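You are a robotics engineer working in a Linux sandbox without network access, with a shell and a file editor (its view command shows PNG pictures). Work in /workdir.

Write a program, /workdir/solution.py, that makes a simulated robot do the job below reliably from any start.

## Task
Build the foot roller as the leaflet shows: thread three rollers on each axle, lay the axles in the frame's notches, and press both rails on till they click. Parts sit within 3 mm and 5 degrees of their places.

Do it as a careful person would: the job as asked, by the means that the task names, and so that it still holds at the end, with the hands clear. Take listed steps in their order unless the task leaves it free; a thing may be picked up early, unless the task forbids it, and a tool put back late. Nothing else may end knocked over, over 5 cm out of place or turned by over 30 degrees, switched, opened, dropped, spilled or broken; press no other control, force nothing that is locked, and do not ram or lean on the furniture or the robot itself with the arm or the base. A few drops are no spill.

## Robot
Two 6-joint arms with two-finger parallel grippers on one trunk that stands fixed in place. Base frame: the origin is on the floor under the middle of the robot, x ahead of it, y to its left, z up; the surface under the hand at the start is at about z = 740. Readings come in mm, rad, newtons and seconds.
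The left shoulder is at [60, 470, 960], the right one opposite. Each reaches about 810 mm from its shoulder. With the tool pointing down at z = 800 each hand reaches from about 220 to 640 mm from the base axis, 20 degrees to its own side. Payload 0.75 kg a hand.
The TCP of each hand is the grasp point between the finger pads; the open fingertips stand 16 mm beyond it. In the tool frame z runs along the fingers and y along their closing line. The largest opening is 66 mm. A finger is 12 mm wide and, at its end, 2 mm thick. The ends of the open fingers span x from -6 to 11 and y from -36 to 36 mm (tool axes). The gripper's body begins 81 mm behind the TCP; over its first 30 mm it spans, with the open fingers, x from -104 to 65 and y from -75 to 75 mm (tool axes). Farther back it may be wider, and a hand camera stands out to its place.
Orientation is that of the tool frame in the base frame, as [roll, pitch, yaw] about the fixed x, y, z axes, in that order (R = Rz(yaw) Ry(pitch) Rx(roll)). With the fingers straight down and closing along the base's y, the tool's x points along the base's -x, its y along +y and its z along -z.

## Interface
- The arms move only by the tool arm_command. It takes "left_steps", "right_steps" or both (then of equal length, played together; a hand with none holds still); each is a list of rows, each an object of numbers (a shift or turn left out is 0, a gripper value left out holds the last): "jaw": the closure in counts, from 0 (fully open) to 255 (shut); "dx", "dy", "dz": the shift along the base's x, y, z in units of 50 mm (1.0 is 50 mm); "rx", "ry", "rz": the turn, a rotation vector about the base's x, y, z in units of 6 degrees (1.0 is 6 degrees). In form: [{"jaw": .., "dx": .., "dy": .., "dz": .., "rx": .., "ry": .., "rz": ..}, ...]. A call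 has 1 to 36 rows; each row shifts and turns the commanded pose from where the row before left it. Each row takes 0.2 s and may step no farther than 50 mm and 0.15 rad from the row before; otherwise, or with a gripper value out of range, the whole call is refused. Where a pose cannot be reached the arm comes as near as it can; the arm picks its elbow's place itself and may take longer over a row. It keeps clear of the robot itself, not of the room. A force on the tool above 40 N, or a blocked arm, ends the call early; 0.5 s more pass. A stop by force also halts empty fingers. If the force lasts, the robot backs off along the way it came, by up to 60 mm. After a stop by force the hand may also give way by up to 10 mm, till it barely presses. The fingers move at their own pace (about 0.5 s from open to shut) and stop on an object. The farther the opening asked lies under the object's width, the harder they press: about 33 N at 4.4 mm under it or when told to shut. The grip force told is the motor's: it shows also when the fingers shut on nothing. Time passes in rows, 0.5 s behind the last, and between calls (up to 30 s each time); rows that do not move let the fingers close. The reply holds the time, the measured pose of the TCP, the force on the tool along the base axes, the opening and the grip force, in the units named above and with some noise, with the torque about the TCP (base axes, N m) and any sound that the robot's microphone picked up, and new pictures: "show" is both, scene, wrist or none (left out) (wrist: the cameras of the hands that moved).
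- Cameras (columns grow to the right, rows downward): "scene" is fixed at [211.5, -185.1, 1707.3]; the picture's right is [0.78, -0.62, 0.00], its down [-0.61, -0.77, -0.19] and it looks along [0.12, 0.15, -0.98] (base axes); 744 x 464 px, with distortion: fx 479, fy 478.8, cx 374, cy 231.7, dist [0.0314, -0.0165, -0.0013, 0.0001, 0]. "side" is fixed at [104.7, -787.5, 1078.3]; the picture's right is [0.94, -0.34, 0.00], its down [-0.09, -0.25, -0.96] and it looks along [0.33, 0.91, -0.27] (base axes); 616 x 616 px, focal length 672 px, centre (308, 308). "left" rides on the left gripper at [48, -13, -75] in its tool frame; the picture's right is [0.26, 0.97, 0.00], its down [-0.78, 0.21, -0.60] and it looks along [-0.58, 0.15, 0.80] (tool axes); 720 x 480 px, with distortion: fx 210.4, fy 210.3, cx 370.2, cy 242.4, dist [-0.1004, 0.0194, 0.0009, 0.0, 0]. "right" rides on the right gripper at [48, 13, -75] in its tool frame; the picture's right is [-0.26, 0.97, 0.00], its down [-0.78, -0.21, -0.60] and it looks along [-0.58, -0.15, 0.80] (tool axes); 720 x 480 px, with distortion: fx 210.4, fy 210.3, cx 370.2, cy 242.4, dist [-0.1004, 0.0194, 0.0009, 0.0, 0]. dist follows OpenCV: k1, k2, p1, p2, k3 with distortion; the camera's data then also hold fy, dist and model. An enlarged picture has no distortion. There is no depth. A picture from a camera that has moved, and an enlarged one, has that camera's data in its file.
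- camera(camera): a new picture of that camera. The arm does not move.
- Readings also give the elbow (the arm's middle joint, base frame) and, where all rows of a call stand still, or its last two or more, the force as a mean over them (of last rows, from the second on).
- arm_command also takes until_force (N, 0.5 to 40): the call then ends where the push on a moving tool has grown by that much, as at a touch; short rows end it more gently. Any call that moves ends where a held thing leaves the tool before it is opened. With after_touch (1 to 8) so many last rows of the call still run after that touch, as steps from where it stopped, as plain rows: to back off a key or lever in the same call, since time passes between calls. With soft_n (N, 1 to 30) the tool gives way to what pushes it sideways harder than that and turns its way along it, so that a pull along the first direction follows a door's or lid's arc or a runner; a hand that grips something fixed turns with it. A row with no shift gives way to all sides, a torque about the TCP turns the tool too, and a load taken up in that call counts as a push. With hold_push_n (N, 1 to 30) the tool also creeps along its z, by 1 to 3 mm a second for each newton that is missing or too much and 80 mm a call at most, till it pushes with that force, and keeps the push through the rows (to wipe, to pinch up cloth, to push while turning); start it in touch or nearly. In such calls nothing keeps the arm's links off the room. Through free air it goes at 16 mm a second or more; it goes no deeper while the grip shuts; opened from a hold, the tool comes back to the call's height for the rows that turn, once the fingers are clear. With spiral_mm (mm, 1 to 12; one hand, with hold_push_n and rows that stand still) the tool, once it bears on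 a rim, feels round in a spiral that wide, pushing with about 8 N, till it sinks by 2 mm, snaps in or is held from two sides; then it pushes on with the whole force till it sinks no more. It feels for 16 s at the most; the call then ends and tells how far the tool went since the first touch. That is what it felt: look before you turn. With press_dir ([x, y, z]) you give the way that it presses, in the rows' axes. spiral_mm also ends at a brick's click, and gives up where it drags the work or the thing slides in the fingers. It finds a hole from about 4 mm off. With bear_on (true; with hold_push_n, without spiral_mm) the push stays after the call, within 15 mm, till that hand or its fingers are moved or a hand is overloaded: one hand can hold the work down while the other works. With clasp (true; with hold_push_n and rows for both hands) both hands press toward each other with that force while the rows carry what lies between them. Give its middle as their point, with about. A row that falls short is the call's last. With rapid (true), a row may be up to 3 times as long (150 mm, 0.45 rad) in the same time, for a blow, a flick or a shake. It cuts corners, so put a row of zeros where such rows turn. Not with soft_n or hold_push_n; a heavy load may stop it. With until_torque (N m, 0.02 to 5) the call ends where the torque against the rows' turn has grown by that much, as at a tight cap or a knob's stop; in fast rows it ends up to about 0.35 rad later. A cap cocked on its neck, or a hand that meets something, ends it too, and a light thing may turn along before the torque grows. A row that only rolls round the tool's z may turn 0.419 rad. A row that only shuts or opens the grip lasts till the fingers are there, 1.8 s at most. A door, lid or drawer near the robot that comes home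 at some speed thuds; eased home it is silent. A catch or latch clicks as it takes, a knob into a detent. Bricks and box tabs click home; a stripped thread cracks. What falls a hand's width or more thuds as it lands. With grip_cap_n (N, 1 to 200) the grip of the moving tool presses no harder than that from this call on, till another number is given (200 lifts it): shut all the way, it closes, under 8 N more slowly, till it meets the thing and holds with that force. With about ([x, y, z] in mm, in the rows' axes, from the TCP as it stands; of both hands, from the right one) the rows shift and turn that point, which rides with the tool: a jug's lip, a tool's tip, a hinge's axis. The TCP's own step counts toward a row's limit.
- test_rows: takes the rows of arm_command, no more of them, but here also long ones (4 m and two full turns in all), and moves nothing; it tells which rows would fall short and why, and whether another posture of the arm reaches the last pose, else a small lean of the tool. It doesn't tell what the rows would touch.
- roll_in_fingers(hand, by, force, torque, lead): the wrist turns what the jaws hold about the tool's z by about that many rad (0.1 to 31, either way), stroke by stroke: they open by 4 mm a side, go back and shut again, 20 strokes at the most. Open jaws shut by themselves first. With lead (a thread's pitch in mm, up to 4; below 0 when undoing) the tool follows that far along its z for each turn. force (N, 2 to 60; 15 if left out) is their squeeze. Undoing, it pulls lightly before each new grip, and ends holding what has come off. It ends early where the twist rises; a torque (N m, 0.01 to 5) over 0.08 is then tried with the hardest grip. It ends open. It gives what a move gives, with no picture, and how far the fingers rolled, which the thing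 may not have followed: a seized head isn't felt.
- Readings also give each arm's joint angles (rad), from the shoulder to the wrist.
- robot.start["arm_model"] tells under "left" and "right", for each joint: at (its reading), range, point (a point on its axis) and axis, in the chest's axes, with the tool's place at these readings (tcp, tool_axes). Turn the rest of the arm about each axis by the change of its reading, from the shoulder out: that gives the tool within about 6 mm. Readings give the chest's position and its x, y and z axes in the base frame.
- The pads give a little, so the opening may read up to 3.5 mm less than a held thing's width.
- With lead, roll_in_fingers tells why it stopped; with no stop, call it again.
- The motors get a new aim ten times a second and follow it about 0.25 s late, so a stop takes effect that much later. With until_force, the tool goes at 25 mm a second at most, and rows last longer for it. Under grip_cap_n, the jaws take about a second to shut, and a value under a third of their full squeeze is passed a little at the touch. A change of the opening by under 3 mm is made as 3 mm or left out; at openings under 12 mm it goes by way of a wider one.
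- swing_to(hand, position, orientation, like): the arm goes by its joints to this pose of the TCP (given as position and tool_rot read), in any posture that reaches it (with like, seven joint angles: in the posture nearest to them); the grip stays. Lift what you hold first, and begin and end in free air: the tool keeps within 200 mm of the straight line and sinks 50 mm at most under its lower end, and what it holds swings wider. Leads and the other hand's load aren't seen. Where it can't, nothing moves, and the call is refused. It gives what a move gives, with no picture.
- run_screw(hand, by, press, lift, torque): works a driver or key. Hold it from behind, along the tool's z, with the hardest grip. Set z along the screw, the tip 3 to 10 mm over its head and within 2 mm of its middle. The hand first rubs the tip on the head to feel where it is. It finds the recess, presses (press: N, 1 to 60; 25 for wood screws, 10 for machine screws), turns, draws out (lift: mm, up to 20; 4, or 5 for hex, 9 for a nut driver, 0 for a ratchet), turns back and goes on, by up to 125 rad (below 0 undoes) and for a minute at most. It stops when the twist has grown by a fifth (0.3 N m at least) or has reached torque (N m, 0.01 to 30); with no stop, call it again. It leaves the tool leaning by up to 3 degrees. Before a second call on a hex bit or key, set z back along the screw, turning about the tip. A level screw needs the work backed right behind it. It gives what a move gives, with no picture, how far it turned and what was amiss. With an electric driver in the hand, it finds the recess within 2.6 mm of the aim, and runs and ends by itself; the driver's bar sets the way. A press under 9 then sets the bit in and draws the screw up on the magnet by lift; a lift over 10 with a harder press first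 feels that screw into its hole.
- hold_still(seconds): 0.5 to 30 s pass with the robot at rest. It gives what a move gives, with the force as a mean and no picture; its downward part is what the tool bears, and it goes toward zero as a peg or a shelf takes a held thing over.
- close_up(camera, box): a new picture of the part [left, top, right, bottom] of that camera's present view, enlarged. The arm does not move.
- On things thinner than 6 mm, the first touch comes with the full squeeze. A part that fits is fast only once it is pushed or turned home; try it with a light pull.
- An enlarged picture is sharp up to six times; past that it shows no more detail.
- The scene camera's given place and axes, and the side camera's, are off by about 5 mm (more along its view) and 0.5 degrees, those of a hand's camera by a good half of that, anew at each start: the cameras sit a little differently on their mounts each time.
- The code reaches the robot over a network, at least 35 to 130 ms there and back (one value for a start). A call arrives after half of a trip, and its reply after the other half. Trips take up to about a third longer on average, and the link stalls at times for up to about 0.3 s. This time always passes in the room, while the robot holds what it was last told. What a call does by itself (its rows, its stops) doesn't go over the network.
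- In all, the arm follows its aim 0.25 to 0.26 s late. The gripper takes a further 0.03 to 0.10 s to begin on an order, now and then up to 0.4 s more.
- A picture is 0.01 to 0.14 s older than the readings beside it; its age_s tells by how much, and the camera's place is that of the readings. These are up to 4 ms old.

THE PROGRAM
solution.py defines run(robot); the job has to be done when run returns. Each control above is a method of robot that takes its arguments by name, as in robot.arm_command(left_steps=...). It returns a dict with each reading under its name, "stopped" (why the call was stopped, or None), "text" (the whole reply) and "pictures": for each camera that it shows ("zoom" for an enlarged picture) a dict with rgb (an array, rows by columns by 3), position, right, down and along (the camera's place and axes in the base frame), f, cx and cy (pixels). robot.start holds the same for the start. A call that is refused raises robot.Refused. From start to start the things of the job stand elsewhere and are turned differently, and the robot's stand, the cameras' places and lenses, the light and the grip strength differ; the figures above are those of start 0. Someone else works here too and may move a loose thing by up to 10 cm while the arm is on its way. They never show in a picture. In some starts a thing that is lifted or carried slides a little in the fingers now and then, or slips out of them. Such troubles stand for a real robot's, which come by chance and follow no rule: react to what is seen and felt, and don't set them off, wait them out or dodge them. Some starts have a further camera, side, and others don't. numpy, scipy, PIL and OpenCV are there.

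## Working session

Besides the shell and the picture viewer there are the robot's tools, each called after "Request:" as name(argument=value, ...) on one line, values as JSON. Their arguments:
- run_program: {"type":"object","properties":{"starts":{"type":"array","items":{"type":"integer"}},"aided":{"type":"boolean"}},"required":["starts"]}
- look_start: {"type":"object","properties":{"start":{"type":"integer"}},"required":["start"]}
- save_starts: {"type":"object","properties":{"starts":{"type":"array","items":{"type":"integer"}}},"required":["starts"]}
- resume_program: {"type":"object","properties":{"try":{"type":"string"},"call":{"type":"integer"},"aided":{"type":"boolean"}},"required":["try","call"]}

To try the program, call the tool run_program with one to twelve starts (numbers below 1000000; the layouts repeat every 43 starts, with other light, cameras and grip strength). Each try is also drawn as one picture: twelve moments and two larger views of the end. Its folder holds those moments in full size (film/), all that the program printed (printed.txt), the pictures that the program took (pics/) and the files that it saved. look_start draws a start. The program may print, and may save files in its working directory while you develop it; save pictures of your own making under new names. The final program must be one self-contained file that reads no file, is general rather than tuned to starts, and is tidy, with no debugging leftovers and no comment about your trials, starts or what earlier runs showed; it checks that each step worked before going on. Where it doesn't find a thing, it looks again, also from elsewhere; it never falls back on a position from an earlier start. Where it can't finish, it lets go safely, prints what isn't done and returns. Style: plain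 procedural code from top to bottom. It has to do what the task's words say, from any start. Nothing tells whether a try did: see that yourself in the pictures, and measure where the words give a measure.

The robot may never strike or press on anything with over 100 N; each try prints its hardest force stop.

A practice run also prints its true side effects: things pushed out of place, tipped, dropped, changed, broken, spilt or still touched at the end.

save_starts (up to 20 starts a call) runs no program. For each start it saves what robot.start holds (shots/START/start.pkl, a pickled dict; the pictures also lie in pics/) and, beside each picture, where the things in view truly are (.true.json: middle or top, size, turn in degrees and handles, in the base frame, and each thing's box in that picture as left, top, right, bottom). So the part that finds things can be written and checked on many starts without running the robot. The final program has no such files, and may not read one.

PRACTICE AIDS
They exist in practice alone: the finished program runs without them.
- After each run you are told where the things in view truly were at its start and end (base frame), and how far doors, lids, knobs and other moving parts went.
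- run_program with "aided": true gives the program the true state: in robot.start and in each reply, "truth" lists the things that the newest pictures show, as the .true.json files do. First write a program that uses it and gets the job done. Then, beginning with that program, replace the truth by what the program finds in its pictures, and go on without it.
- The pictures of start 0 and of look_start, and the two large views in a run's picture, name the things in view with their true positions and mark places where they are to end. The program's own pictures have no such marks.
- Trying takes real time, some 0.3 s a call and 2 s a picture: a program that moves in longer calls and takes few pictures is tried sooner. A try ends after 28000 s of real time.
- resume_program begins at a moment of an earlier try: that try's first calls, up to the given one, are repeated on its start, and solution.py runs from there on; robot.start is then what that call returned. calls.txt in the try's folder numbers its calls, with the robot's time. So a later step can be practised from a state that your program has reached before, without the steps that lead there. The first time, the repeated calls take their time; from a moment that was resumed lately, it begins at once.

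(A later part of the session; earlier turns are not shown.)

```bash
cd /workdir; cat > tab.py <<'E'
import json,glob,pickle,sys
import numpy as np
for s in range(46):
    th={}
    for f in glob.glob(f'shots/{s}/pics/*.true.json'):
        for t in json.load(open(f))['things']:
            th[(t['name'],tuple(t['centre']))]=t
    if not th: continue
    st=pickle.load(open(f'shots/{s}/start.pkl','rb'))
    sm=[t['centre'] for t in th.values() if t['name']=='smooth roller']
    sm=sm[0] if sm else None
    rs=sorted([(t['centre'][1],t['centre'][0],t['name'][0]) for t in th.values() if t['name'].endswith('roller')])
    fr=[(t['centre'][:2],t['yaw']) for t in th.values() if t['name']=='roller frame']
    ra=[(t['centre'][:2],t['yaw']) for t in th.values() if t['name']=='keeper rail']
    ax=[t['centre'][:2] for t in th.values() if t['name']=='roller axle']
    lf=[t['centre'][:2] for t in th.values() if t['name']=='leaflet']
    oth=set(t['name'] for t in th.values())-{'keeper rail','roller frame','roller axle','leaflet','smooth roller','knobbly roller','ribbed roller','scrap tray'}
    f=lambda x:str(x).replace('.0','').replace(' ','')
    print(s,f(sm),''.join(r[2] for r in rs),'F',f(fr),'R',f(ra),'A',f(sorted(ax)[-1]),'L',f(lf),oth or '', 'side' in st['pictures'], f(np.round(st['pictures']['scene']['position']).tolist()), round(st['pictures']['scene']['f']))
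E
python3 tab.py
```

```text
0 [508,225,768] rkkkkrrrs F [([440,-75],-93)] R [([236,-214],-84),([303,-134],85)] A [420,-231] L []  True [212,-185,1707] 479
1 [508,225,768] rkkkkrrrs F [([465,-80],-90)] R [([286,-113],-99),([349,-174],85)] A [420,-231] L [[689,-50]]  True [407,-95,1727] 451
2 [558,275,768] rkkkkrrrs F [([509,-47],-99)] R [([288,53],-87),([377,-54],-86)] A [470,-181] L [] {'star knob'} True [661,95,1683] 593
3 [458,175,768] rkkkkrrrs F [([399,-149],-90)] R [([251,-390],128),([231,-173],-108)] A [370,-281] L [[625,-129]]  True [-48,-156,1696] 617
4 [558,325,768] rkkkkrrrs F [([501,26],-92)] R [([302,136],-97),([367,14],-78)] A [470,-131] L []  True [213,-122,1692] 490
5 [558,325,768] rkkkkrrrs F [([503,19],-89)] R [([335,-26],95),([384,47],87)] A [470,-131] L []  True [255,-42,1715] 617
6 [558,275,768] rkkkkrrrs F [([522,-44],-91)] R [([292,15],94),([380,-81],-78)] A [470,-181] L []  True [228,-173,1691] 487
7 [558,275,768] rkkkkrrrs F [([500,-43],-90)] R [([316,302],77),([363,-100],85)] A [470,-181] L []  True [637,-160,1708] 510
8 [558,275,768] rkkkkrrrs F [([516,-48],-92)] R [([326,11],-87),([386,-41],-90)] A [470,-181] L []  True [89,-266,2008] 617
9 [608,375,768] rkkkkrrrs F [([561,61],-88)] R [([354,49],-100),([408,0],88)] A [520,-81] L [] {'star knob'} True [518,-8,1722] 506
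10 [558,175,768] rkkkkrrrs F [([521,-116],-90)] R [([366,-129],115),([333,-288],37)] A [470,-281] L []  True [632,-102,1697] 566
11 [508,225,768] rkkkkrrrs F [([465,-80],-90)] R [([263,-219],-113),([375,43],180)] A [420,-231] L []  True [528,228,1661] 520
12 [608,375,768] rkkkkrrrs F [([553,53],-98)] R [([376,-4],108),([359,313],-96)] A [520,-81] L []  True [140,-89,2034] 617
13 [558,275,768] rkkkkrrrs F [([497,-47],-88)] R [([309,-48],-76),([373,-28],-90)] A [470,-181] L []  True [258,-197,1692] 479
14 [608,225,768] rkkkkrrrs F [([556,-72],-91)] R [([351,198],-105),([406,-99],-93)] A [520,-231] L []  True [643,-34,1730] 566
15 [608,225,768] rkkkkrrrs F [([560,-85],-102)] R [([329,-141],99),([403,-120],-95)] A [520,-231] L [] {'cover plate'} True [144,340,1876] 617
16 [508,225,768] rkkkkrrrs F [([455,-96],-100)] R [([277,-144],86),([324,-78],-89)] A [420,-231] L []  True [75,-101,1682] 582
17 [508,225,768] rkkkkrrrs F [([461,-96],-91)] R [([258,136],107),([276,-79],-74)] A [420,-231] L []  True [161,-264,1679] 497
18 [558,275,768] rkkkkrrrs F [([494,-40],-87)] R [([306,110],107),([372,-30],-88)] A [470,-181] L [] {'star knob'} True [221,-165,1692] 489
19 [458,175,768] rkkkkrrrs F [([414,-123],-87)] R [([212,-184],92),([268,-119],-87)] A [370,-281] L [[622,-65]]  True [148,-78,1724] 576
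20 [558,275,768] rkkkkrrrs F [([499,-16],-93)] R [([329,-179],90),([383,-37],-91)] A [470,-181] L [] {'star knob'} True [646,-151,1669] 486
21 [558,275,768] rkkkkrrrs F [([517,-25],-91)] R [([289,190],91),([340,-133],100)] A [470,-181] L []  True [103,-99,1673] 572
22 [558,325,768] rkkkkrrrs F [([518,9],-89)] R [([306,175],-72),([341,-25],-49)] A [470,-131] L [] {'star knob'} True [244,-116,1703] 482
23 [508,225,768] rkkkkrrrs F [([461,-101],2)] R [([237,-37],92),([327,-69],-92)] A [420,-231] L []  True [47,-375,1994] 617
24 [558,275,768] rkkkkrrrs F [([499,-26],-86)] R [([306,16],80),([362,-21],-93)] A [470,-181] L []  True [234,-157,1701] 577
25 [558,225,768] rkkkkrrrs F [([511,-85],-94)] R [([605,-352],-109),([330,-152],76)] A [470,-231] L [] {'cover plate'} True [606,88,2008] 617
26 [508,225,768] rkkkkrrrs F [([465,-80],-90)] R [([255,4],80),([318,-149],-91)] A [420,-231] L [[675,-66]]  True [649,12,1672] 553
27 [558,275,768] rkkkkrrrs F [([522,-38],-91)] R [([286,240],104),([348,-50],60)] A [470,-181] L []  True [241,-127,1721] 617
28 [608,225,768] rkkkkrrrs F [([566,-68],-93)] R [([352,87],-105),([360,-230],101)] A [520,-231] L []  True [265,-274,1670] 472
29 [558,275,768] rkkkkrrrs F [([491,-36],-100)] R [([312,112],110),([387,-291],-9)] A [470,-181] L []  True [236,-54,1723] 617
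30 [558,275,768] rkkkkrrrs F [([531,-33],-93)] R [([306,46],83),([348,-171],53)] A [470,-181] L [] {'star knob'} True [563,52,1714] 476
31 [558,275,768] rkkkkrrrs F [([518,-42],-87)] R [([315,-89],-80),([305,172],97)] A [470,-181] L []  True [112,-94,1676] 588
32 [608,325,768] rkkkkrrrs F [([534,19],-177)] R [([373,-116],-86),([327,-25],91)] A [520,-131] L []  True [224,277,1672] 561
33 [508,225,768] rkkkkrrrs F [([454,-69],-91)] R [([252,-138],-84),([321,-107],-89)] A [420,-231] L []  True [204,-102,1717] 536
34 [558,275,768] rkkkkrrrs F [([475,-38],-101)] R [([331,-66],-91),([270,69],83)] A [470,-181] L []  True [144,-154,1672] 498
35 [558,275,768] rkkkkrrrs F [([509,-36],-90)] R [([315,32],-100),([527,-293],-160)] A [470,-181] L []  True [437,-138,1792] 512
36 [608,375,768] rkkkkrrrs F [([561,75],-89)] R [([358,84],-106),([421,85],-91)] A [520,-81] L []  True [307,-110,1689] 571
37 [608,175,768] rkkkkrrrs F [([565,-96],0)] R [([360,103],106),([402,-125],-101)] A [520,-281] L [] {'pulley wheel'} True [86,292,1868] 521
38 [558,275,768] rkkkkrrrs F [([516,-47],-91)] R [([352,313],90),([350,-33],-92)] A [470,-181] L [] {'star knob'} True [519,-69,1756] 463
39 [558,225,768] rkkkkrrrs F [([525,-91],-90)] R [([302,-16],-82),([376,-75],-73)] A [470,-231] L [] {'star knob'} True [565,-214,1693] 470
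40 [508,225,768] rkkkkrrrs F [([463,-83],-95)] R [([249,-196],-90),([301,-106],-95)] A [420,-231] L [[670,-42]]  True [451,133,1711] 456
41 [558,275,768] rkkkkrrrs F [([504,-44],-177)] R [([326,81],-90),([375,-54],-90)] A [470,-181] L [] {'star knob'} True [238,-223,1682] 571
42 [558,275,768] rkkkkrrrs F [([482,-34],176)] R [([348,-119],-88),([269,111],-94)] A [470,-181] L [] {'star knob'} True [606,49,1704] 565
43 [508,225,768] rkkkkrrrs F [([440,-75],-93)] R [([236,-214],-84),([303,-134],85)] A [420,-231] L []  True [-48,-101,2012] 617
44 [508,225,768] rkkkkrrrs F [([465,-80],-90)] R [([286,-113],-99),([349,-174],85)] A [420,-231] L [] {'star knob'} True [458,11,1723] 512
45 [558,275,768] rkkkkrrrs F [([509,-47],-99)] R [([288,53],-87),([377,-54],-86)] A [470,-181] L []  True [338,-141,1715] 490
```

```bash
cd /workdir; cat > solution.py <<'E'
import numpy as np
def proj(c,p):
    d=np.array(p,float)-c['position']
    return np.array([d@c['right'],d@c['down']])/(d@c['along'])*c['f']+[c['cx'],c['cy']]
def zoom(robot,cam,p,half):
    c=robot.start['pictures'][cam]
    u=proj(c,p); r=half*c['f']/np.linalg.norm(np.array(p)-c['position'])
    H,W=c['rgb'].shape[:2]
    box=[max(0,int(u[0]-r)),max(0,int(u[1]-r)),min(W,int(u[0]+r)),min(H,int(u[1]+r))]
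    try:
        z=robot.close_up(camera=cam,box=box)
        print(cam,p,box,z['text'],{k:(v.shape if k=='rgb' else v) for k,v in z['pictures']['zoom'].items()})
    except Exception as e: print(e)
def run(robot):
    print(robot.start.get('truth'))
    zoom(robot,'scene',[690,-70,873],230)
    zoom(robot,'scene',[640,-170,800],90)
    zoom(robot,'scene',[700,-100,900],130)
    zoom(robot,'scene',[509,-47,766],140)
    zoom(robot,'scene',[480,205,766],140)
    zoom(robot,'scene',[470,-220,766],100)
    zoom(robot,'side',[509,-47,766],130)
    zoom(robot,'side',[470,-220,766],100)
    zoom(robot,'side',[480,205,766],140)
    zoom(robot,'side',[330,0,750],100)
    zoom(robot,'side',[690,-70,873],230)
E
```

```text
(no output)
```

Request:
run_program(starts=[2], aided=true)

```text
start 2: the program ran to its end; ended at 1 s after 11 calls; force stops 0; side effects: none; picture: runs/004_start2/film.png
truly, at the start (base frame, mm): roller frame middle [509.0, -47.0, 766.0], turned -99.0 degrees; roller axle middle [470.0, -181.0, 762.0], turned -90.0 degrees; ribbed roller middle [402.0, 275.0, 768.0], turned -90.0 degrees; knobbly roller middle [402.0, 205.0, 768.0], turned -90.0 degrees; ribbed roller middle [480.0, 275.0, 768.0], turned -90.0 degrees; roller axle middle [470.0, -220.0, 762.0], turned -90.0 degrees; knobbly roller middle [480.0, 205.0, 768.0], turned -90.0 degrees; smooth roller middle [558.0, 275.0, 768.0], turned -90.0 degrees; knobbly roller middle [480.0, 135.0, 768.0], turned -90.0 degrees; roller axle middle [470.0, -257.0, 762.0], turned -90.0 degrees; ribbed roller middle [558.0, 205.0, 768.0], turned -90.0 degrees; knobbly roller middle [558.0, 135.0, 768.0], turned -90.0 degrees; ribbed roller middle [402.0, 135.0, 768.0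], turned -90.0 degrees; keeper rail middle [288.0, 53.0, 747.0], turned -87.0 degrees; keeper rail middle [377.0, -54.0, 747.0], turned -86.0 degrees; star knob middle [385.0, -445.0, 750.0], turned 90.0 degrees
truly, at the end (base frame, mm): roller frame middle [509.0, -47.0, 766.0], turned -99.0 degrees; roller axle middle [470.0, -181.0, 762.0], turned -90.0 degrees; ribbed roller middle [402.0, 275.0, 768.0], turned -90.0 degrees; knobbly roller middle [402.0, 205.0, 768.0], turned -90.0 degrees; ribbed roller middle [480.0, 275.0, 768.0], turned -90.0 degrees; roller axle middle [470.0, -220.0, 762.0], turned -90.0 degrees; knobbly roller middle [480.0, 205.0, 768.0], turned -90.0 degrees; smooth roller middle [558.0, 275.0, 768.0], turned -90.0 degrees; knobbly roller middle [480.0, 135.0, 768.0], turned -90.0 degrees; roller axle middle [470.0, -257.0, 762.0], turned -90.0 degrees; ribbed roller middle [558.0, 205.0, 768.0], turned -90.0 degrees; knobbly roller middle [558.0, 135.0, 768.0], turned -90.0 degrees; ribbed roller middle [402.0, 135.0, 768.0], turned -90.0 degrees; keeper rail middle [288.0, 53.0, 747.0], turned -87.0 degrees; keeper rail middle [377.0, -54.0, 747.0], turned -86.0 degrees; star knob middle [385.0, -445.0, 750.0], turned 90.0 degrees
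7, -0.956 ]), 'f': 1556.6, 'cx': 474.1, 'cy': 101.5, 'age_s': 0.105, 'rgb': (462, 744, 3)}
scene [480, 205, 766] [401, 247, 578, 423] 2.63 times; it has an f, cx and cy of its own {'position': array([ 661.2,   95.3, 1683.1]), 'right': array([-0.4388,  0.8986,  0.    ]), 'down': array([ 0.8591,  0.4195, -0.2933]), 'along': array([-0.2635, -0.1287, -0.956 ]), 'f': 1558.8, 'cx': 69.2, 'cy': -40.4, 'age_s': 0.091, 'rgb': (462, 744, 3)}
scene [470, -220, 766] [191, 154, 311, 274] 3.85 times; it has an f, cx and cy of its own {'position': array([ 661.2,   95.3, 1683.1]), 'right': array([-0.4388,  0.8986,  0.    ]), 'down': array([ 0.8591,  0.4195, -0.2933]), 'along': array([-0.2635, -0.1287, -0.956 ]), 'f': 2282.8, 'cx': 844.4, 'cy': 298.7, 'age_s': 0.068, 'rgb': (462, 744, 3)}
side [509, -47, 766] [150, 254, 348, 452] 3.11 times; it has an f, cx and cy of its own {'position': array([ 171.6,  737.2, 1206.3]), 'right': array([-0.9504, -0.311 ,  0.    ]), 'down': array([-0.1256,  0.3837, -0.9149]), 'along': array([ 0.2845, -0.8695, -0.4038]), 'f': 2270.6, 'cx': 491.6, 'cy': 168.0, 'age_s': 0.061, 'rgb': (616, 616, 3)}
side [470, -220, 766] [250, 240, 384, 373] 4.60 times; it has an f, cx and cy of its own {'position': array([ 171.6,  737.2, 1206.3]), 'right': array([-0.9504, -0.311 ,  0.    ]), 'down': array([-0.1256,  0.3837, -0.9149]), 'along': array([ 0.2845, -0.8695, -0.4038]), 'f': 3355.1, 'cx': 266.6, 'cy': 314.9, 'age_s': 0.115, 'rgb': (616, 616, 3)}
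side [480, 205, 766] [45, 333, 315, 603] 2.28 times; it has an f, cx and cy of its own {'position': array([ 171.6,  737.2, 1206.3]), 'right': array([-0.9504, -0.311 ,  0.    ]), 'down': array([-0.1256,  0.3837, -0.9149]), 'along': array([ 0.2845, -0.8695, -0.4038]), 'f': 1665.1, 'cx': 600.0, 'cy': -57.0, 'age_s': 0.091, 'rgb': (616, 616, 3)}
side [330, 0, 750] [291, 321, 456, 486] 3.73 times; it has an f, cx and cy of its own {'position': array([ 171.6,  737.2, 1206.3]), 'right': array([-0.9504, -0.311 ,  0.    ]), 'down': array([-0.1256,  0.3837, -0.9149]), 'along': array([ 0.2845, -0.8695, -0.4038]), 'f': 2724.7, 'cx': 63.5, 'cy': -48.5, 'age_s': 0.067, 'rgb': (616, 616, 3)}
side [690, -70, 873] [0, 90, 294, 421] 1.86 times; it has an f, cx and cy of its own {'position': array([ 171.6,  737.2, 1206.3]), 'right': array([-0.9504, -0.311 ,  0.    ]), 'down': array([-0.1256,  0.3837, -0.9149]), 'along': array([ 0.2845, -0.8695, -0.4038]), 'f': 1358.3, 'cx': 573.2, 'cy': 405.7, 'age_s': 0.1, 'rgb': (616, 616, 3)}
```

```bash
cd /workdir; ls runs/*; ls runs/004_start2/pics; cat runs/004_start2/calls.txt; head -c 1500 runs/004_start2/printed.txt
```

```text
calls.txt
film
film.png
pics
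printed.txt
solution.py
000_left.json
000_left.png
000_right.json
000_right.png
000_scene.json
000_scene.png
000_side.json
000_side.png
001_zoom.json
001_zoom.png
002_zoom.json
002_zoom.png
003_zoom.json
003_zoom.png
004_zoom.json
004_zoom.png
005_zoom.json
005_zoom.png
006_zoom.json
006_zoom.png
007_zoom.json
007_zoom.png
008_zoom.json
008_zoom.png
009_zoom.json
009_zoom.png
010_zoom.json
010_zoom.png
011_zoom.json
011_zoom.png
1 0.1 s close_up
2 0.2 s close_up
3 0.3 s close_up
4 0.4 s close_up
5 0.6 s close_up
6 0.7 s close_up
7 0.8 s close_up
8 0.9 s close_up
9 1.0 s close_up
10 1.1 s close_up
11 1.2 s close_up
[{'name': 'roller frame', 'centre': [509.0, -47.0, 766.0], 'size': [200.0, 174.0, 52.0], 'yaw': -99.0, 'tilt': 0, 'foot_top_z': [740.0, 792.0]}, {'name': 'roller axle', 'centre': [470.0, -181.0, 762.0], 'size': [8.0, 8.0, 160.0], 'yaw': -90.0, 'tilt': 90, 'foot_top_z': [757.0, 767.0]}, {'name': 'ribbed roller', 'centre': [402.0, 275.0, 768.0], 'size': [40.0, 38.0, 46.0], 'yaw': -90.0, 'tilt': 90, 'foot_top_z': [749.0, 787.0]}, {'name': 'knobbly roller', 'centre': [402.0, 205.0, 768.0], 'size': [40.0, 38.0, 46.0], 'yaw': -90.0, 'tilt': 90, 'foot_top_z': [749.0, 787.0]}, {'name': 'ribbed roller', 'centre': [480.0, 275.0, 768.0], 'size': [40.0, 38.0, 46.0], 'yaw': -90.0, 'tilt': 90, 'foot_top_z': [749.0, 787.0]}, {'name': 'roller axle', 'centre': [470.0, -220.0, 762.0], 'size': [8.0, 8.0, 160.0], 'yaw': -90.0, 'tilt': 90, 'foot_top_z': [757.0, 767.0]}, {'name': 'knobbly roller', 'centre': [480.0, 205.0, 768.0], 'size': [40.0, 38.0, 46.0], 'yaw': -90.0, 'tilt': 90, 'foot_top_z': [749.0, 787.0]}, {'name': 'smooth roller', 'centre': [558.0, 275.0, 768.0], 'size': [40.0, 38.0, 46.0], 'yaw': -90.0, 'tilt': 90, 'foot_top_z': [749.0, 787.0]}, {'name': 'knobbly roller', 'centre':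 [480.0, 135.0, 768.0], 'size': [40.0, 38.0, 46.0], 'yaw': -90.0, 'tilt': 90, 'foot_top_z': [749.0, 787.0]}, {'name': 'roller axle', 'centre': [470.0, -257.0, 762.0], 'size': [8.0, 8.0, 160.0], 'yaw': -90.0, 'tilt': 90, 'foot_top_z': [757.0, 767.0]}, {'name': 'ribbed roller', 'centre': [558.0, 205.0, 768.0], 'si
```

View /workdir/runs/004_start2/film.png

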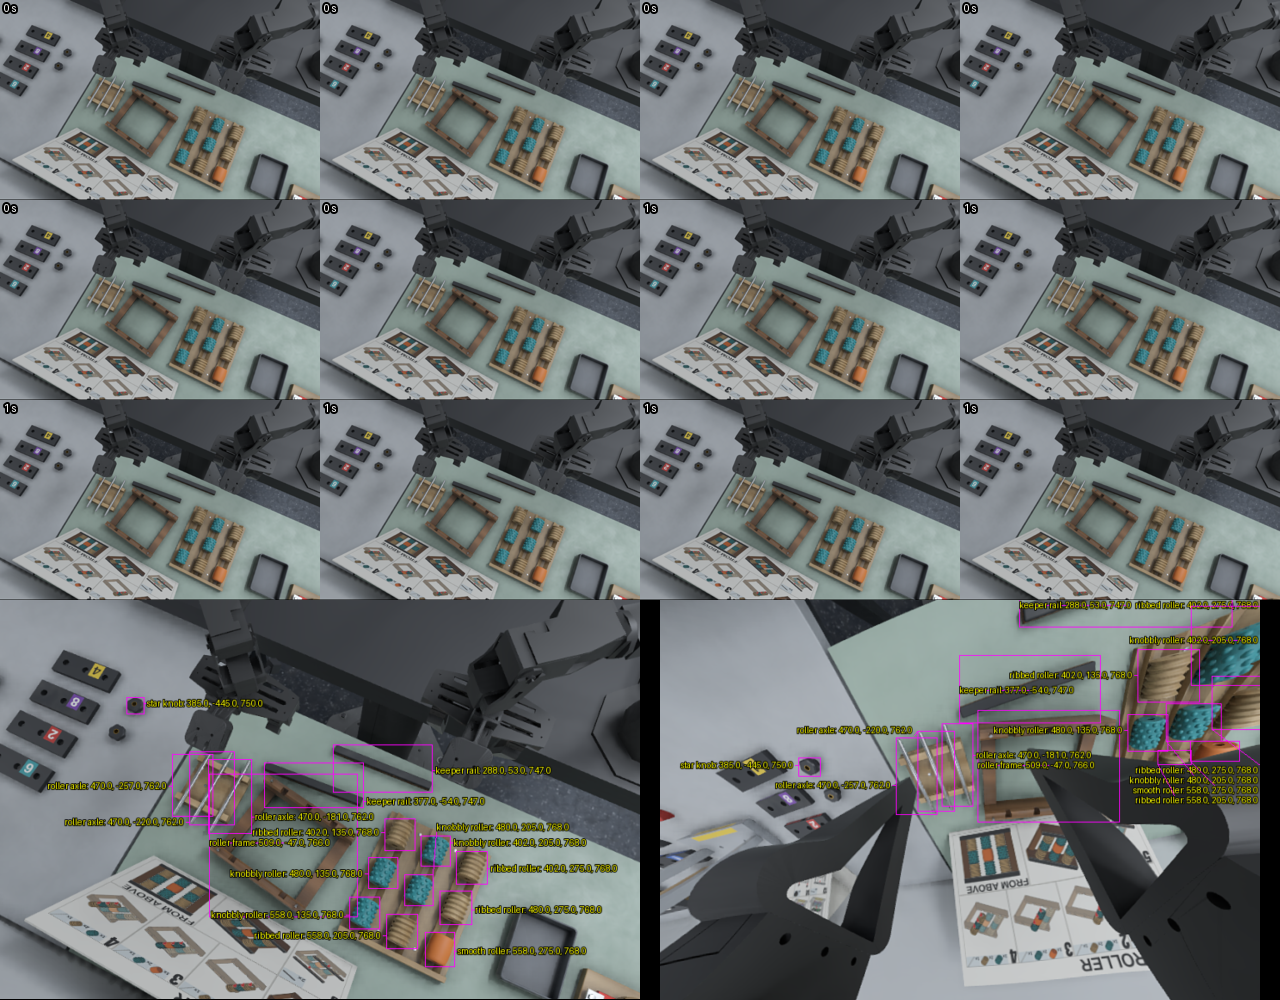

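```bash
cd /workdir; cat > mont.py <<'E'
import sys
from PIL import Image, ImageDraw
def mont(files,cols,out='/tmp/m.png',scale=1.0):
    ims=[Image.open(f).convert('RGB') for f in files]
    if scale!=1: ims=[im.resize((int(im.width*scale),int(im.height*scale)),Image.LANCZOS) for im in ims]
    W=max(i.width for i in ims);H=max(i.height for i in ims)
    rows=(len(ims)+cols-1)//cols
    m=Image.new('RGB',(W*cols,H*rows))
    for i,im in enumerate(ims):
        ImageDraw.Draw(im).text((3,3),files[i].split('/')[-1],fill=(255,255,0))
        m.paste(im,((i%cols)*W,(i//cols)*H))
    m.save(out)
if __name__=='__main__':
    mont(sys.argv[4:],int(sys.argv[2]),sys.argv[1],float(sys.argv[3]))
E
P=runs/004_start2/pics; python3 mont.py /tmp/m.png 2 1 $P/002_zoom.png $P/004_zoom.png $P/005_zoom.png $P/006_zoom.png;  python3 mont.py /tmp/m2.png 3 1 $P/007_zoom.png $P/008_zoom.png $P/009_zoom.png $P/010_zoom.png $P/011_zoom.png
```

```text
(no output)
```

View /tmp/m.png

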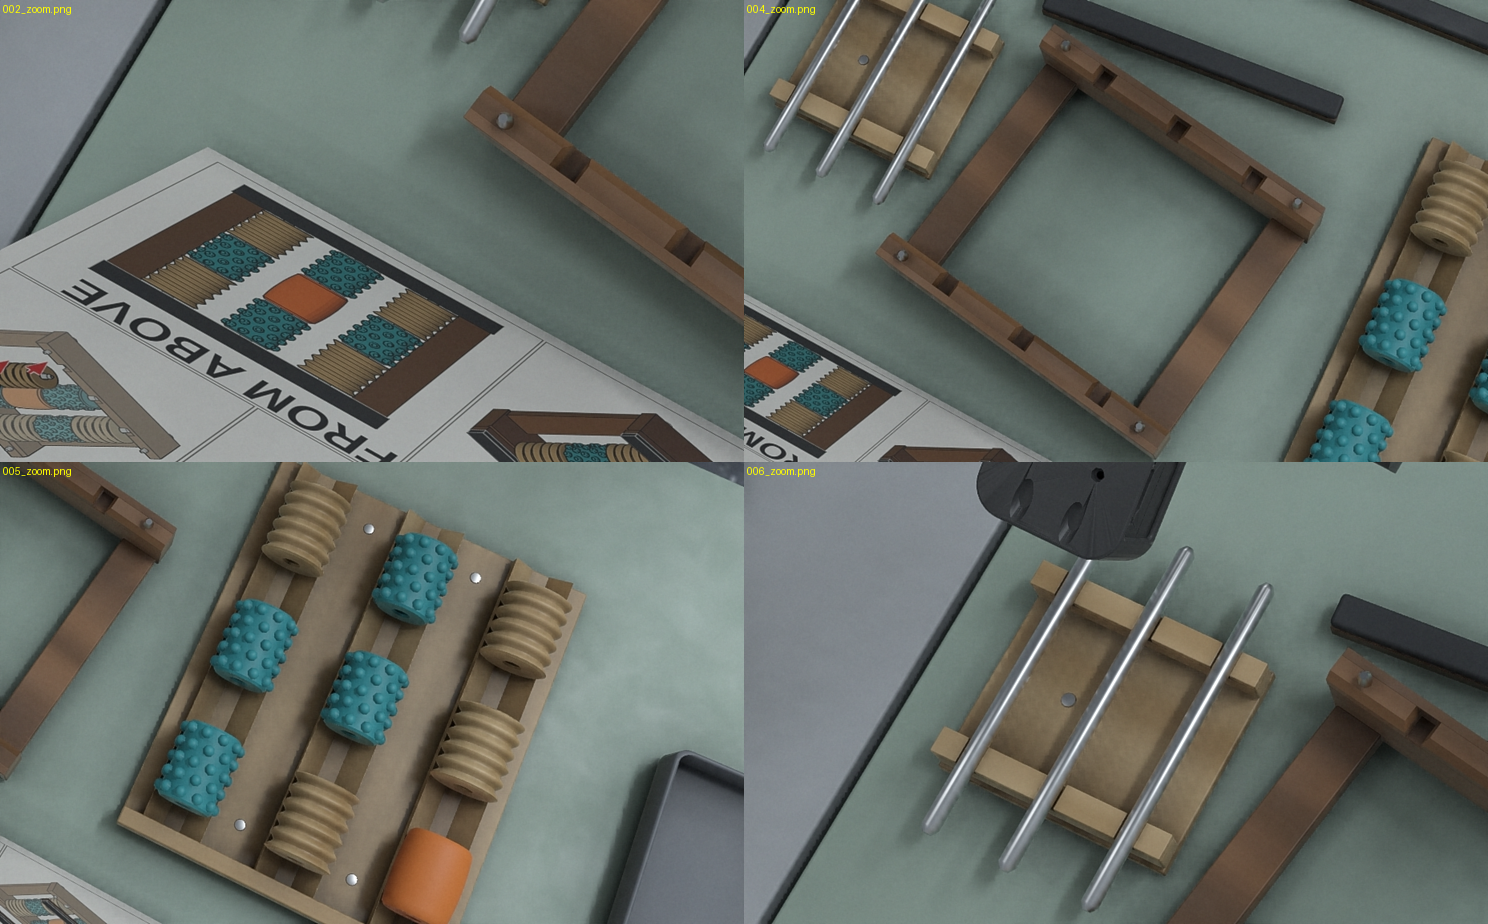

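View /tmp/m2.png

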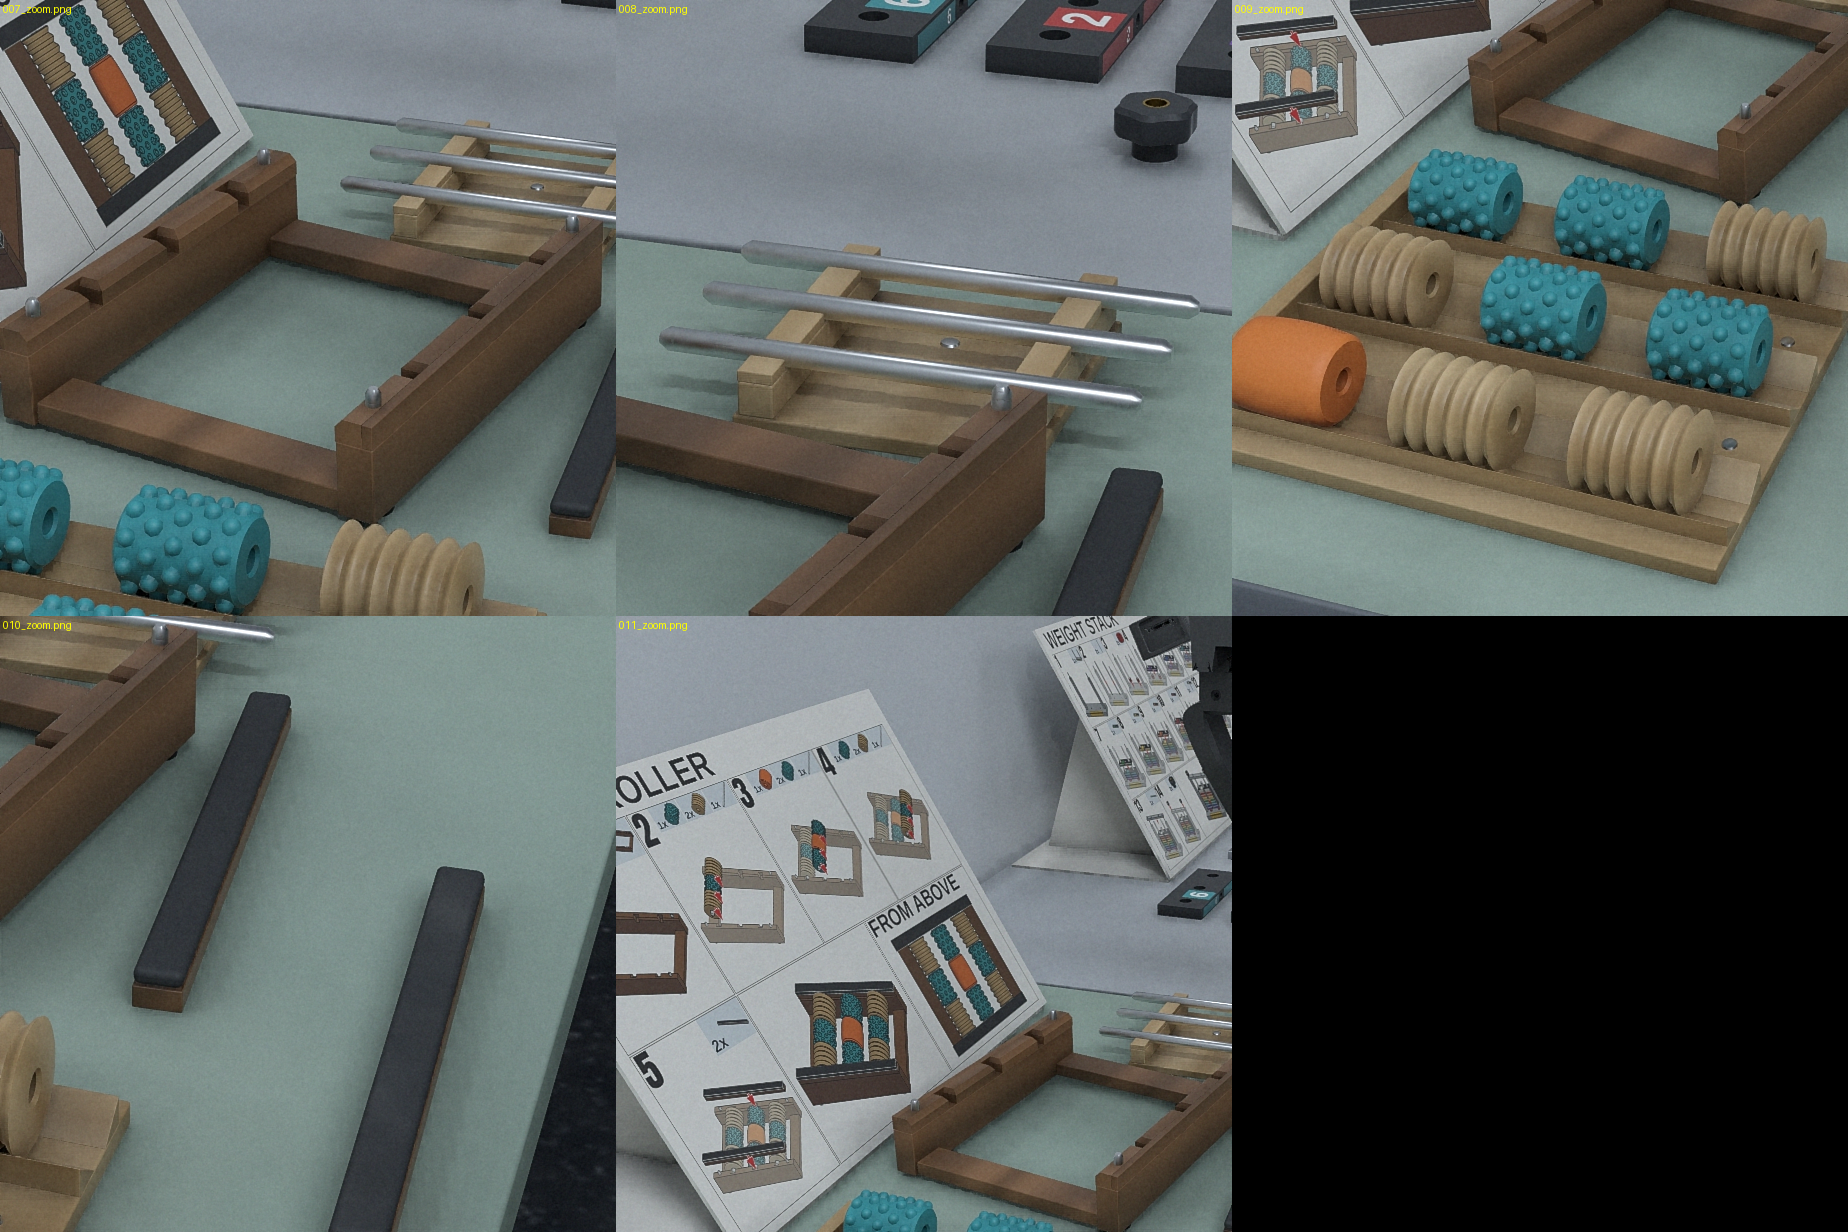

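```bash
cd /workdir; mkdir -p dev; cat > dev/base0.py <<'E'
import numpy as np, pickle
from scipy.spatial.transform import Rotation as Rot
np.set_printoptions(precision=2,suppress=True,linewidth=160)
DOWN=np.array([[-1.,0,0],[0,1,0],[0,0,-1]])
LOG=[]
class S: pass
def rv(v): return Rot.from_rotvec(np.radians(v)).as_matrix()
def pose(h,r=None):
    r=r or S.r
    return np.array(r[h+'_position']),Rot.from_euler('xyz',r[h+'_tool_rot']).as_matrix()
def init(robot):
    S.robot=robot;S.r=robot.start;S.cmd={h:pose(h) for h in('left','right')};S.n=0
def note(r,tag=''):
    S.n+=1
    LOG.append((S.n,tag,{k:v for k,v in r.items() if k!='pictures'},{c:{k:v for k,v in p.items() if k!='rgb'} for c,p in r.get('pictures',{}).items()},{h:(S.cmd[h][0].copy(),S.cmd[h][1].copy()) for h in S.cmd}))
    pickle.dump(LOG,open('log.pkl','wb'))
def rows(h,p,R,n=None,step=30,jaw=None):
    p0,R0=S.cmd[h]; d=np.array(p)-p0; w=Rot.from_matrix(R@R0.T).as_rotvec()
    n=n or int(max(1,np.ceil(np.linalg.norm(d)/step),np.ceil(np.linalg.norm(w)/0.12)))
    w=np.degrees(w)/6/n; d=d/50/n
    row=dict(dx=d[0],dy=d[1],dz=d[2],rx=w[0],ry=w[1],rz=w[2])
    row={k:float(v) for k,v in row.items()}
    if jaw is not None: row['jaw']=jaw
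    return [row]*n
def move(h,p,R=None,jaw=None,n=None,step=30,still=0,**k):
    R=S.cmd[h][1] if R is None else R
    r=S.robot.arm_command(**{h+'_steps':rows(h,p,R,n,step,jaw)+[{}]*still},**k)
    S.cmd[h]=(np.array(p,float),R);S.r=r;note(r,'move')
    q,Q=pose(h)
    print(S.n,h,'t',r['time'],'cmd',np.array(p,float),'err',q-p,np.degrees(Rot.from_matrix(Q@R.T).as_rotvec()),'F',r[h+'_ft_force'],'gap',r[h+'_finger_gap'],r[h+'_gripper_force'],r['stopped'] or '')
    return r
def proj(c,p):
    d=np.array(p,float)-c['position']
    return np.array([d@c['right'],d@c['down']])/(d@c['along'])*c['f']+[c['cx'],c['cy']]
def zoom(cam,p,half):
    c=S.robot.start['pictures'][cam]
    u=proj(c,p); r=half*c['f']/np.linalg.norm(np.array(p)-c['position'])
    H,W=c['rgb'].shape[:2]
    box=[max(0,int(u[0]-r)),max(0,int(u[1]-r)),min(W,int(u[0]+r)),min(H,int(u[1]+r))]
    return cu(cam,box)
def cu(cam,box):
    try:
        z=S.robot.close_up(camera=cam,box=box);note(z,'zoom '+cam);print(S.n,'zoom',cam,box);return z
    except Exception as e: print(e)
def cam(c):
    z=S.robot.camera(camera=c);note(z,'cam '+c);print(S.n,'cam',c);return z
E
cat dev/base0.py > solution.py; cat >> solution.py <<'E'
def run(robot):
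    init(robot)
    r=move('left',[400,205,880],DOWN,show='wrist')
    print(r['text'])
    print(r.keys())
    move('left',[400,205,880])
    zoom('side',[400,205,950],150)
    for i in range(6): move('left',[401+i,205,880])
    for i in range(6): move('left',[405-i,205,880])
    for i in range(6): move('left',[400,206+i,880])
    for i in range(6): move('left',[400,210-i,880])
    for i in range(6): move('left',[400,205,881+i])
    for i in range(6): move('left',[400,205,885-i])
    move('left',[400,205,880],jaw=255,still=4,show='wrist')
    zoom('side',[400,205,950],150)
    move('left',[400,205,880],rv([0,0,-90])@DOWN,jaw=220,still=4,show='wrist')
    zoom('side',[400,205,950],150)
    move('left',[450,205,850],rv([0,-30,0])@DOWN,jaw=0,still=4,show='wrist')
    zoom('side',[400,205,920],150)
    move('right',[420,-220,850],DOWN,still=2,show='wrist')
    zoom('side',[400,-220,920],150)
    move('right',[480,-47,870],rv([20,-20,0])@DOWN,still=2,show='both')
    print(robot.test_rows(right_steps=rows('right',[620,0,800],DOWN))['text'])
E
```

```text
(no output)
```

Request:
run_program(starts=[2], aided=true)

```text
start 2: the program ran to its end; ended at 47 s after 49 calls; force stops 0; side effects: none; picture: runs/005_start2/film.png
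truly, at the start (base frame, mm): roller frame middle [509.0, -47.0, 766.0], turned -99.0 degrees; roller axle middle [470.0, -181.0, 762.0], turned -90.0 degrees; ribbed roller middle [402.0, 275.0, 768.0], turned -90.0 degrees; knobbly roller middle [402.0, 205.0, 768.0], turned -90.0 degrees; ribbed roller middle [480.0, 275.0, 768.0], turned -90.0 degrees; roller axle middle [470.0, -220.0, 762.0], turned -90.0 degrees; knobbly roller middle [480.0, 205.0, 768.0], turned -90.0 degrees; smooth roller middle [558.0, 275.0, 768.0], turned -90.0 degrees; knobbly roller middle [480.0, 135.0, 768.0], turned -90.0 degrees; roller axle middle [470.0, -257.0, 762.0], turned -90.0 degrees; ribbed roller middle [558.0, 205.0, 768.0], turned -90.0 degrees; knobbly roller middle [558.0, 135.0, 768.0], turned -90.0 degrees; ribbed roller middle [402.0, 135.0, 768.0], turned -90.0 degrees; keeper rail middle [288.0, 53.0, 747.0], turned -87.0 degrees; keeper rail middle [377.0, -54.0, 747.0], turned -86.0 degrees; star knob middle [385.0, -445.0, 750.0], turned 90.0 degrees
truly, at the end (base frame, mm): roller frame middle [509.0, -47.0, 766.0], turned -99.0 degrees; roller axle middle [470.0, -181.0, 762.0], turned -90.0 degrees; ribbed roller middle [402.0, 275.0, 768.0], turned -90.0 degrees; knobbly roller middle [402.0, 205.0, 768.0], turned -90.0 degrees; ribbed roller middle [480.0, 275.0, 768.0], turned -90.0 degrees; roller axle middle [470.0, -220.0, 762.0], turned -90.0 degrees; knobbly roller middle [480.0, 205.0, 768.0], turned -90.0 degrees; smooth roller middle [558.0, 275.0, 768.0], turned -90.0 degrees; knobbly roller middle [480.0, 135.0, 768.0], turned -90.0 degrees; roller axle middle [470.0, -257.0, 762.0], turned -90.0 degrees; ribbed roller middle [558.0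, 205.0, 768.0], turned -90.0 degrees; knobbly roller middle [558.0, 135.0, 768.0], turned -90.0 degrees; ribbed roller middle [402.0, 135.0, 768.0], turned -90.0 degrees; keeper rail middle [288.0, 53.0, 747.0], turned -87.0 degrees; keeper rail middle [377.0, -54.0, 747.0], turned -86.0 degrees; scrap tray middle [490.0, 430.0, 755.0], turned -88.0 degrees
7. 880.] err [-3.1  4.4 -4.5] [ 0.21  0.69 -0.09] F [-1.2, 1.5, -3.7] gap 65.9 0.0 
26 left t 21.3 cmd [400. 206. 880.] err [-3.1  5.1 -4.3] [ 0.21  0.69 -0.09] F [-1.9, 1.4, -3.3] gap 65.9 0.1 
27 left t 22.1 cmd [400. 205. 880.] err [-3.9  4.5 -3.8] [ 0.09  0.69 -0.09] F [-3.1, 3.4, -3.4] gap 65.9 0.1 
28 left t 23.0 cmd [400. 205. 881.] err [-3.8  4.2 -4.5] [ 0.09  0.63 -0.09] F [-3.6, 4.1, -3.2] gap 65.9 0.2 
29 left t 23.8 cmd [400. 205. 882.] err [-3.   3.7 -4.4] [ 0.09  0.63 -0.09] F [-5.1, 3.3, -4.1] gap 65.9 0.0 
30 left t 24.5 cmd [400. 205. 883.] err [-3.4  4.  -5.2] [ 0.21  0.8  -0.09] F [-1.7, 1.8, -4.8] gap 65.9 0.1 
31 left t 25.3 cmd [400. 205. 884.] err [-2.9  3.6 -4.8] [ 0.21  0.8  -0.09] F [-3.0, 2.1, -3.8] gap 65.9 0.2 
32 left t 26.1 cmd [400. 205. 885.] err [-2.8  3.5 -5.6] [ 0.21  0.8  -0.09] F [0.3, -0.5, -4.3] gap 65.9 0.2 
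33 left t 26.9 cmd [400. 205. 886.] err [-3.1  3.7 -6.4] [ 0.21  0.8  -0.09] F [0.5, -0.8, -5.0] gap 65.9 0.1 
34 left t 27.8 cmd [400. 205. 885.] err [-3.2  3.7 -5.2] [ 0.21  0.8  -0.09] F [3.4, -1.5, -3.9] gap 65.9 0.1 
35 left t 28.5 cmd [400. 205. 884.] err [-3.2  3.6 -4.1] [ 0.21  0.8  -0.09] F [4.0, -1.3, -1.7] gap 65.9 0.1 
36 left t 29.3 cmd [400. 205. 883.] err [-3.   3.4 -3.1] [ 0.21  0.8  -0.09] F [3.9, -2.0, -0.2] gap 65.9 0.2 
37 left t 30.1 cmd [400. 205. 882.] err [-2.3  3.  -2. ] [-0.02  0.57 -0.09] F [5.2, -3.4, -0.2] gap 65.9 0.1 
38 left t 30.9 cmd [400. 205. 881.] err [-2.1  2.8 -1. ] [-0.02  0.52 -0.09] F [4.2, -2.8, 0.1] gap 65.9 0.1 
39 left t 31.7 cmd [400. 205. 880.] err [-1.8  2.6 -0.1] [-0.09  0.4  -0.09] F [2.7, -1.0, 0.8] gap 65.9 0.0 
40 left t 33.7 cmd [400. 205. 880.] err [-1.8  2.6 -0.1] [-0.09  0.4  -0.09] F [1.2, -1.8, 0.7] gap 0.0 25.3 
41 zoom side [75, 136, 421, 482]
42 left t 38.0 cmd [400. 205. 880.] err [-3.8  1.9  1.3] [-0.23  1.58  0.01] F [-7.1, 5.6, 0.7] gap 10.1 0.1 
43 zoom side [75, 136, 421, 482]
44 left t 42.4 cmd [450. 205. 850.] err [-2.   2.6  2.7] [-0.43  0.09 -0.57] F [-3.0, 4.4, 2.2] gap 65.9 0.0 
45 zoom side [80, 171, 418, 510]
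46 right t 44.5 cmd [ 420. -220.  850.] err [-1.4  0.9  6.5] [ 0.49 -0.52 -0.32] F [1.0, 1.4, 4.9] gap 65.9 0.1 
47 zoom side [259, 104, 472, 318]
48 right t 47.2 cmd [480. -47. 870.] err [-3.1 -3.1 -0.3] [-0.21  0.11 -0.03] F [-6.9, -7.6, 2.2] gap 65.9 0.0 
right hand would fall short: row 3, 4, 5, 6 (row 3: joint 2 at its end (1 is at the shoulder); short by 8.0 mm and 0.017 rad; no clear posture reaches the last pose from here)
```

```bash
cd /workdir; cat runs/005_start2/printed.txt | head -48; ls runs/005_start2 runs/005_start2/pics | grep -v json;  P=runs/005_start2/pics; python3 mont.py /tmp/m.png 2 1 $P/*_left.png $P/04*_right.png;  python3 mont.py /tmp/m2.png 3 1 $P/*_zoom.png
```

```text
1 left t 2.0 cmd [400. 205. 880.] err [-1.   0.9  5.7] [-0.38 -0.17  0.03] F [0.1, -0.8, 4.4] gap 65.9 0.1 
time: 2.0
left_position: [399.0, 205.9, 885.7]
left_tool_rot: [-3.135, 0.003, -3.141]
left_ft_force: [0.1, -0.8, 4.4]
left_moment: [0.23, 0.12, -0.04]
left_finger_gap: 65.9
left_gripper_force: 0.1
left_joint angles: [0.66, 0.356, 0.0, 1.682, 0.005, 1.098, 0.656]
left_elbow: [186.9, 371.9, 1219.9]
right_position: [388.6, -149.6, 964.0]
right_tool_rot: [-3.133, -0.012, -3.137]
right_ft_force: [-4.9, -4.7, -2.9]
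right_moment: [0.13, -0.28, 0.05]
right_finger_gap: 65.9
right_gripper_force: 0.0
right_joint angles: [0.771, 0.38, 0.0, 1.367, 0.002, 1.41, 0.766]
right_elbow: [179.1, -353.9, 1217.1]
left joints allow a turn about the tool's z of: [3.665, -2.269]
chest position: [0.0, 0.2, 960.0]
chest axes: [[1.0, 0.0, 0.0], [0.0, 1.0, 0.0], [0.0, 0.0, 1.0]]
dict_keys(['stopped', 'text', 'time', 'left_position', 'left_tool_rot', 'left_ft_force', 'left_moment', 'left_finger_gap', 'left_gripper_force', 'left_joint angles', 'left_elbow', 'right_position', 'right_tool_rot', 'right_ft_force', 'right_moment', 'right_finger_gap', 'right_gripper_force', 'right_joint angles', 'right_elbow', "left joints allow a turn about the tool's z of", 'chest position', 'chest axes', 'truth', 'pictures'])
2 left t 2.9 cmd [400. 205. 880.] err [-1.1  0.9  4.3] [-0.38 -0.06  0.03] F [-0.6, -0.7, 4.7] gap 65.9 0.1 
3 zoom side [75, 136, 421, 482]
4 left t 3.8 cmd [401. 205. 880.] err [-2.   1.   3.8] [-0.44 -0.06 -0.21] F [-2.7, 2.1, 2.9] gap 65.9 0.1 
5 left t 4.5 cmd [402. 205. 880.] err [-3.2  1.4  2.4] [-0.32  0.06 -0.09] F [-5.3, 4.3, 1.5] gap 65.9 0.1 
6 left t 5.3 cmd [403. 205. 880.] err [-3.7  1.9  2.3] [-0.32  0.06 -0.09] F [-6.7, 4.2, 0.3] gap 65.9 0.1 
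7 left t 6.2 cmd [404. 205. 880.] err [-4.1  1.9  1.6] [-0.21  0.06 -0.09] F [-8.6, 6.0, 0.6] gap 65.9 0.1 
8 left t 7.0 cmd [405. 205. 880.] err [-3.5  2.3  1.5] [-0.32  0.06 -0.09] F [-8.5, 7.1, -1.0] gap 65.9 0.1 
9 left t 7.8 cmd [406. 205. 880.] err [-4.2  2.2  1.7] [-0.32  0.06 -0.21] F [-9.0, 6.3, 0.1] gap 65.9 0.1 
10 left t 8.6 cmd [405. 205. 880.] err [-3.1  2.2  1.4] [-0.21  0.06 -0.21] F [-7.6, 5.2, 0.7] gap 65.9 0.0 
11 left t 9.4 cmd [404. 205. 880.] err [-2.   2.2  1.4] [-0.21  0.06 -0.21] F [-1.3, 0.8, 2.6] gap 65.9 0.1 
12 left t 10.2 cmd [403. 205. 880.] err [-1.1  2.2  1.3] [-0.21  0.17 -0.21] F [1.0, -1.1, 2.8] gap 65.9 0.1 
13 left t 10.9 cmd [402. 205. 880.] err [-0.6  1.6  1. ] [-0.32  0.06 -0.09] F [3.6, -2.1, 2.5] gap 65.9 0.0 
14 left t 11.7 cmd [401. 205. 880.] err [-0.6  2.3  0.2] [-0.09  0.29 -0.09] F [5.2, -3.2, 2.6] gap 65.9 0.1 
15 left t 12.5 cmd [400. 205. 880.] err [-0.3  2.6 -0.6] [-0.09  0.4  -0.09] F [5.8, -4.0, 0.5] gap 65.9 0.1 
16 left t 13.3 cmd [400. 206. 880.] err [-1.3  2.  -1.6] [ 0.02  0.52 -0.09] F [6.2, -4.1, 0.6] gap 65.9 0.0 
17 left t 14.1 cmd [400. 207. 880.] err [-1.9  1.4 -2.2] [ 0.02  0.52 -0.09] F [6.7, -6.1, 1.1] gap 65.9 0.0 
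18 left t 14.9 cmd [400. 208. 880.] err [-2.4  0.8 -3. ] [ 0.09  0.57 -0.09] F [7.9, -6.2, 0.4] gap 65.9 0.0 
19 left t 15.7 cmd [400. 209. 880.] err [-2.8  0.2 -3.4] [ 0.09  0.69 -0.09] F [8.1, -6.5, -0.5] gap 65.9 0.1 
20 left t 16.5 cmd [400. 210. 880.] err [-2.9  1.4 -4.7] [ 0.21  0.8  -0.21] F [8.8, -8.1, -1.3] gap 65.9 0.0 
21 left t 17.3 cmd [400. 211. 880.] err [-3.   0.5 -4.7] [ 0.21  0.8  -0.21] F [9.2, -7.3, -1.8] gap 65.9 0.0 
22 left t 18.1 cmd [400. 210. 880.] err [-3.   1.6 -4.7] [ 0.21  0.8  -0.09] F [8.6, -6.5, -1.4] gap 65.9 0.1 
23 left t 18.9 cmd [400. 209. 880.] err [-3.1  2.6 -4.7] [ 0.21  0.8  -0.09] F [5.5, -3.9, -2.0] gap 65.9 0.1 
24 left t 19.8 cmd [400. 208. 880.] err [-3.   3.6 -4.6] [ 0.21  0.8  -0.09] F [2.2, -1.8, -2.2] gap 65.9 0.1 
25 left t 20.5 cmd [400. 207. 880.] err [-3.1  4.4 -4.5] [ 0.21  0.69 -0.09] F [-1.2, 1.5, -3.7] gap 65.9 0.0 
26 left t 21.3 cmd [400. 206. 880.] err [-3.1  5.1 -4.3] [ 0.21  0.69 -0.09] F [-1.9, 1.4, -3.3] gap 65.9 0.1 
27 left t 22.1 cmd [400. 205. 880.] err [-3.9  4.5 -3.8] [ 0.09  0.69 -0.09] F [-3.1, 3.4, -3.4] gap 65.9 0.1 
runs/005_start2:
calls.txt
film
film.png
log.pkl
pics
printed.txt
solution.py

runs/005_start2/pics:
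000_left.png
000_right.png
000_scene.png
000_side.png
001_left.png
003_zoom.png
045_left.png
047_zoom.png
048_left.png
049_zoom.png
050_left.png
052_zoom.png
053_right.png
054_zoom.png
055_right.png
055_scene.pngTraceback (most recent call last):
  File "/workdir/mont.py", line 14, in <module>
    mont(sys.argv[4:],int(sys.argv[2]),sys.argv[1],float(sys.argv[3]))
    ~~~~^^^^^^^^^^^^^^^^^^^^^^^^^^^^^^^^^^^^^^^^^^^^^^^^^^^^^^^^^^^^^^
  File "/workdir/mont.py", line 4, in mont
    ims=[Image.open(f).convert('RGB') for f in files]
         ~~~~~~~~~~^^^
    fp = builtins.open(filename, "rb")
FileNotFoundError: [Errno 2] No such file or directory: 'runs/005_start2/pics/04*_right.png'
```

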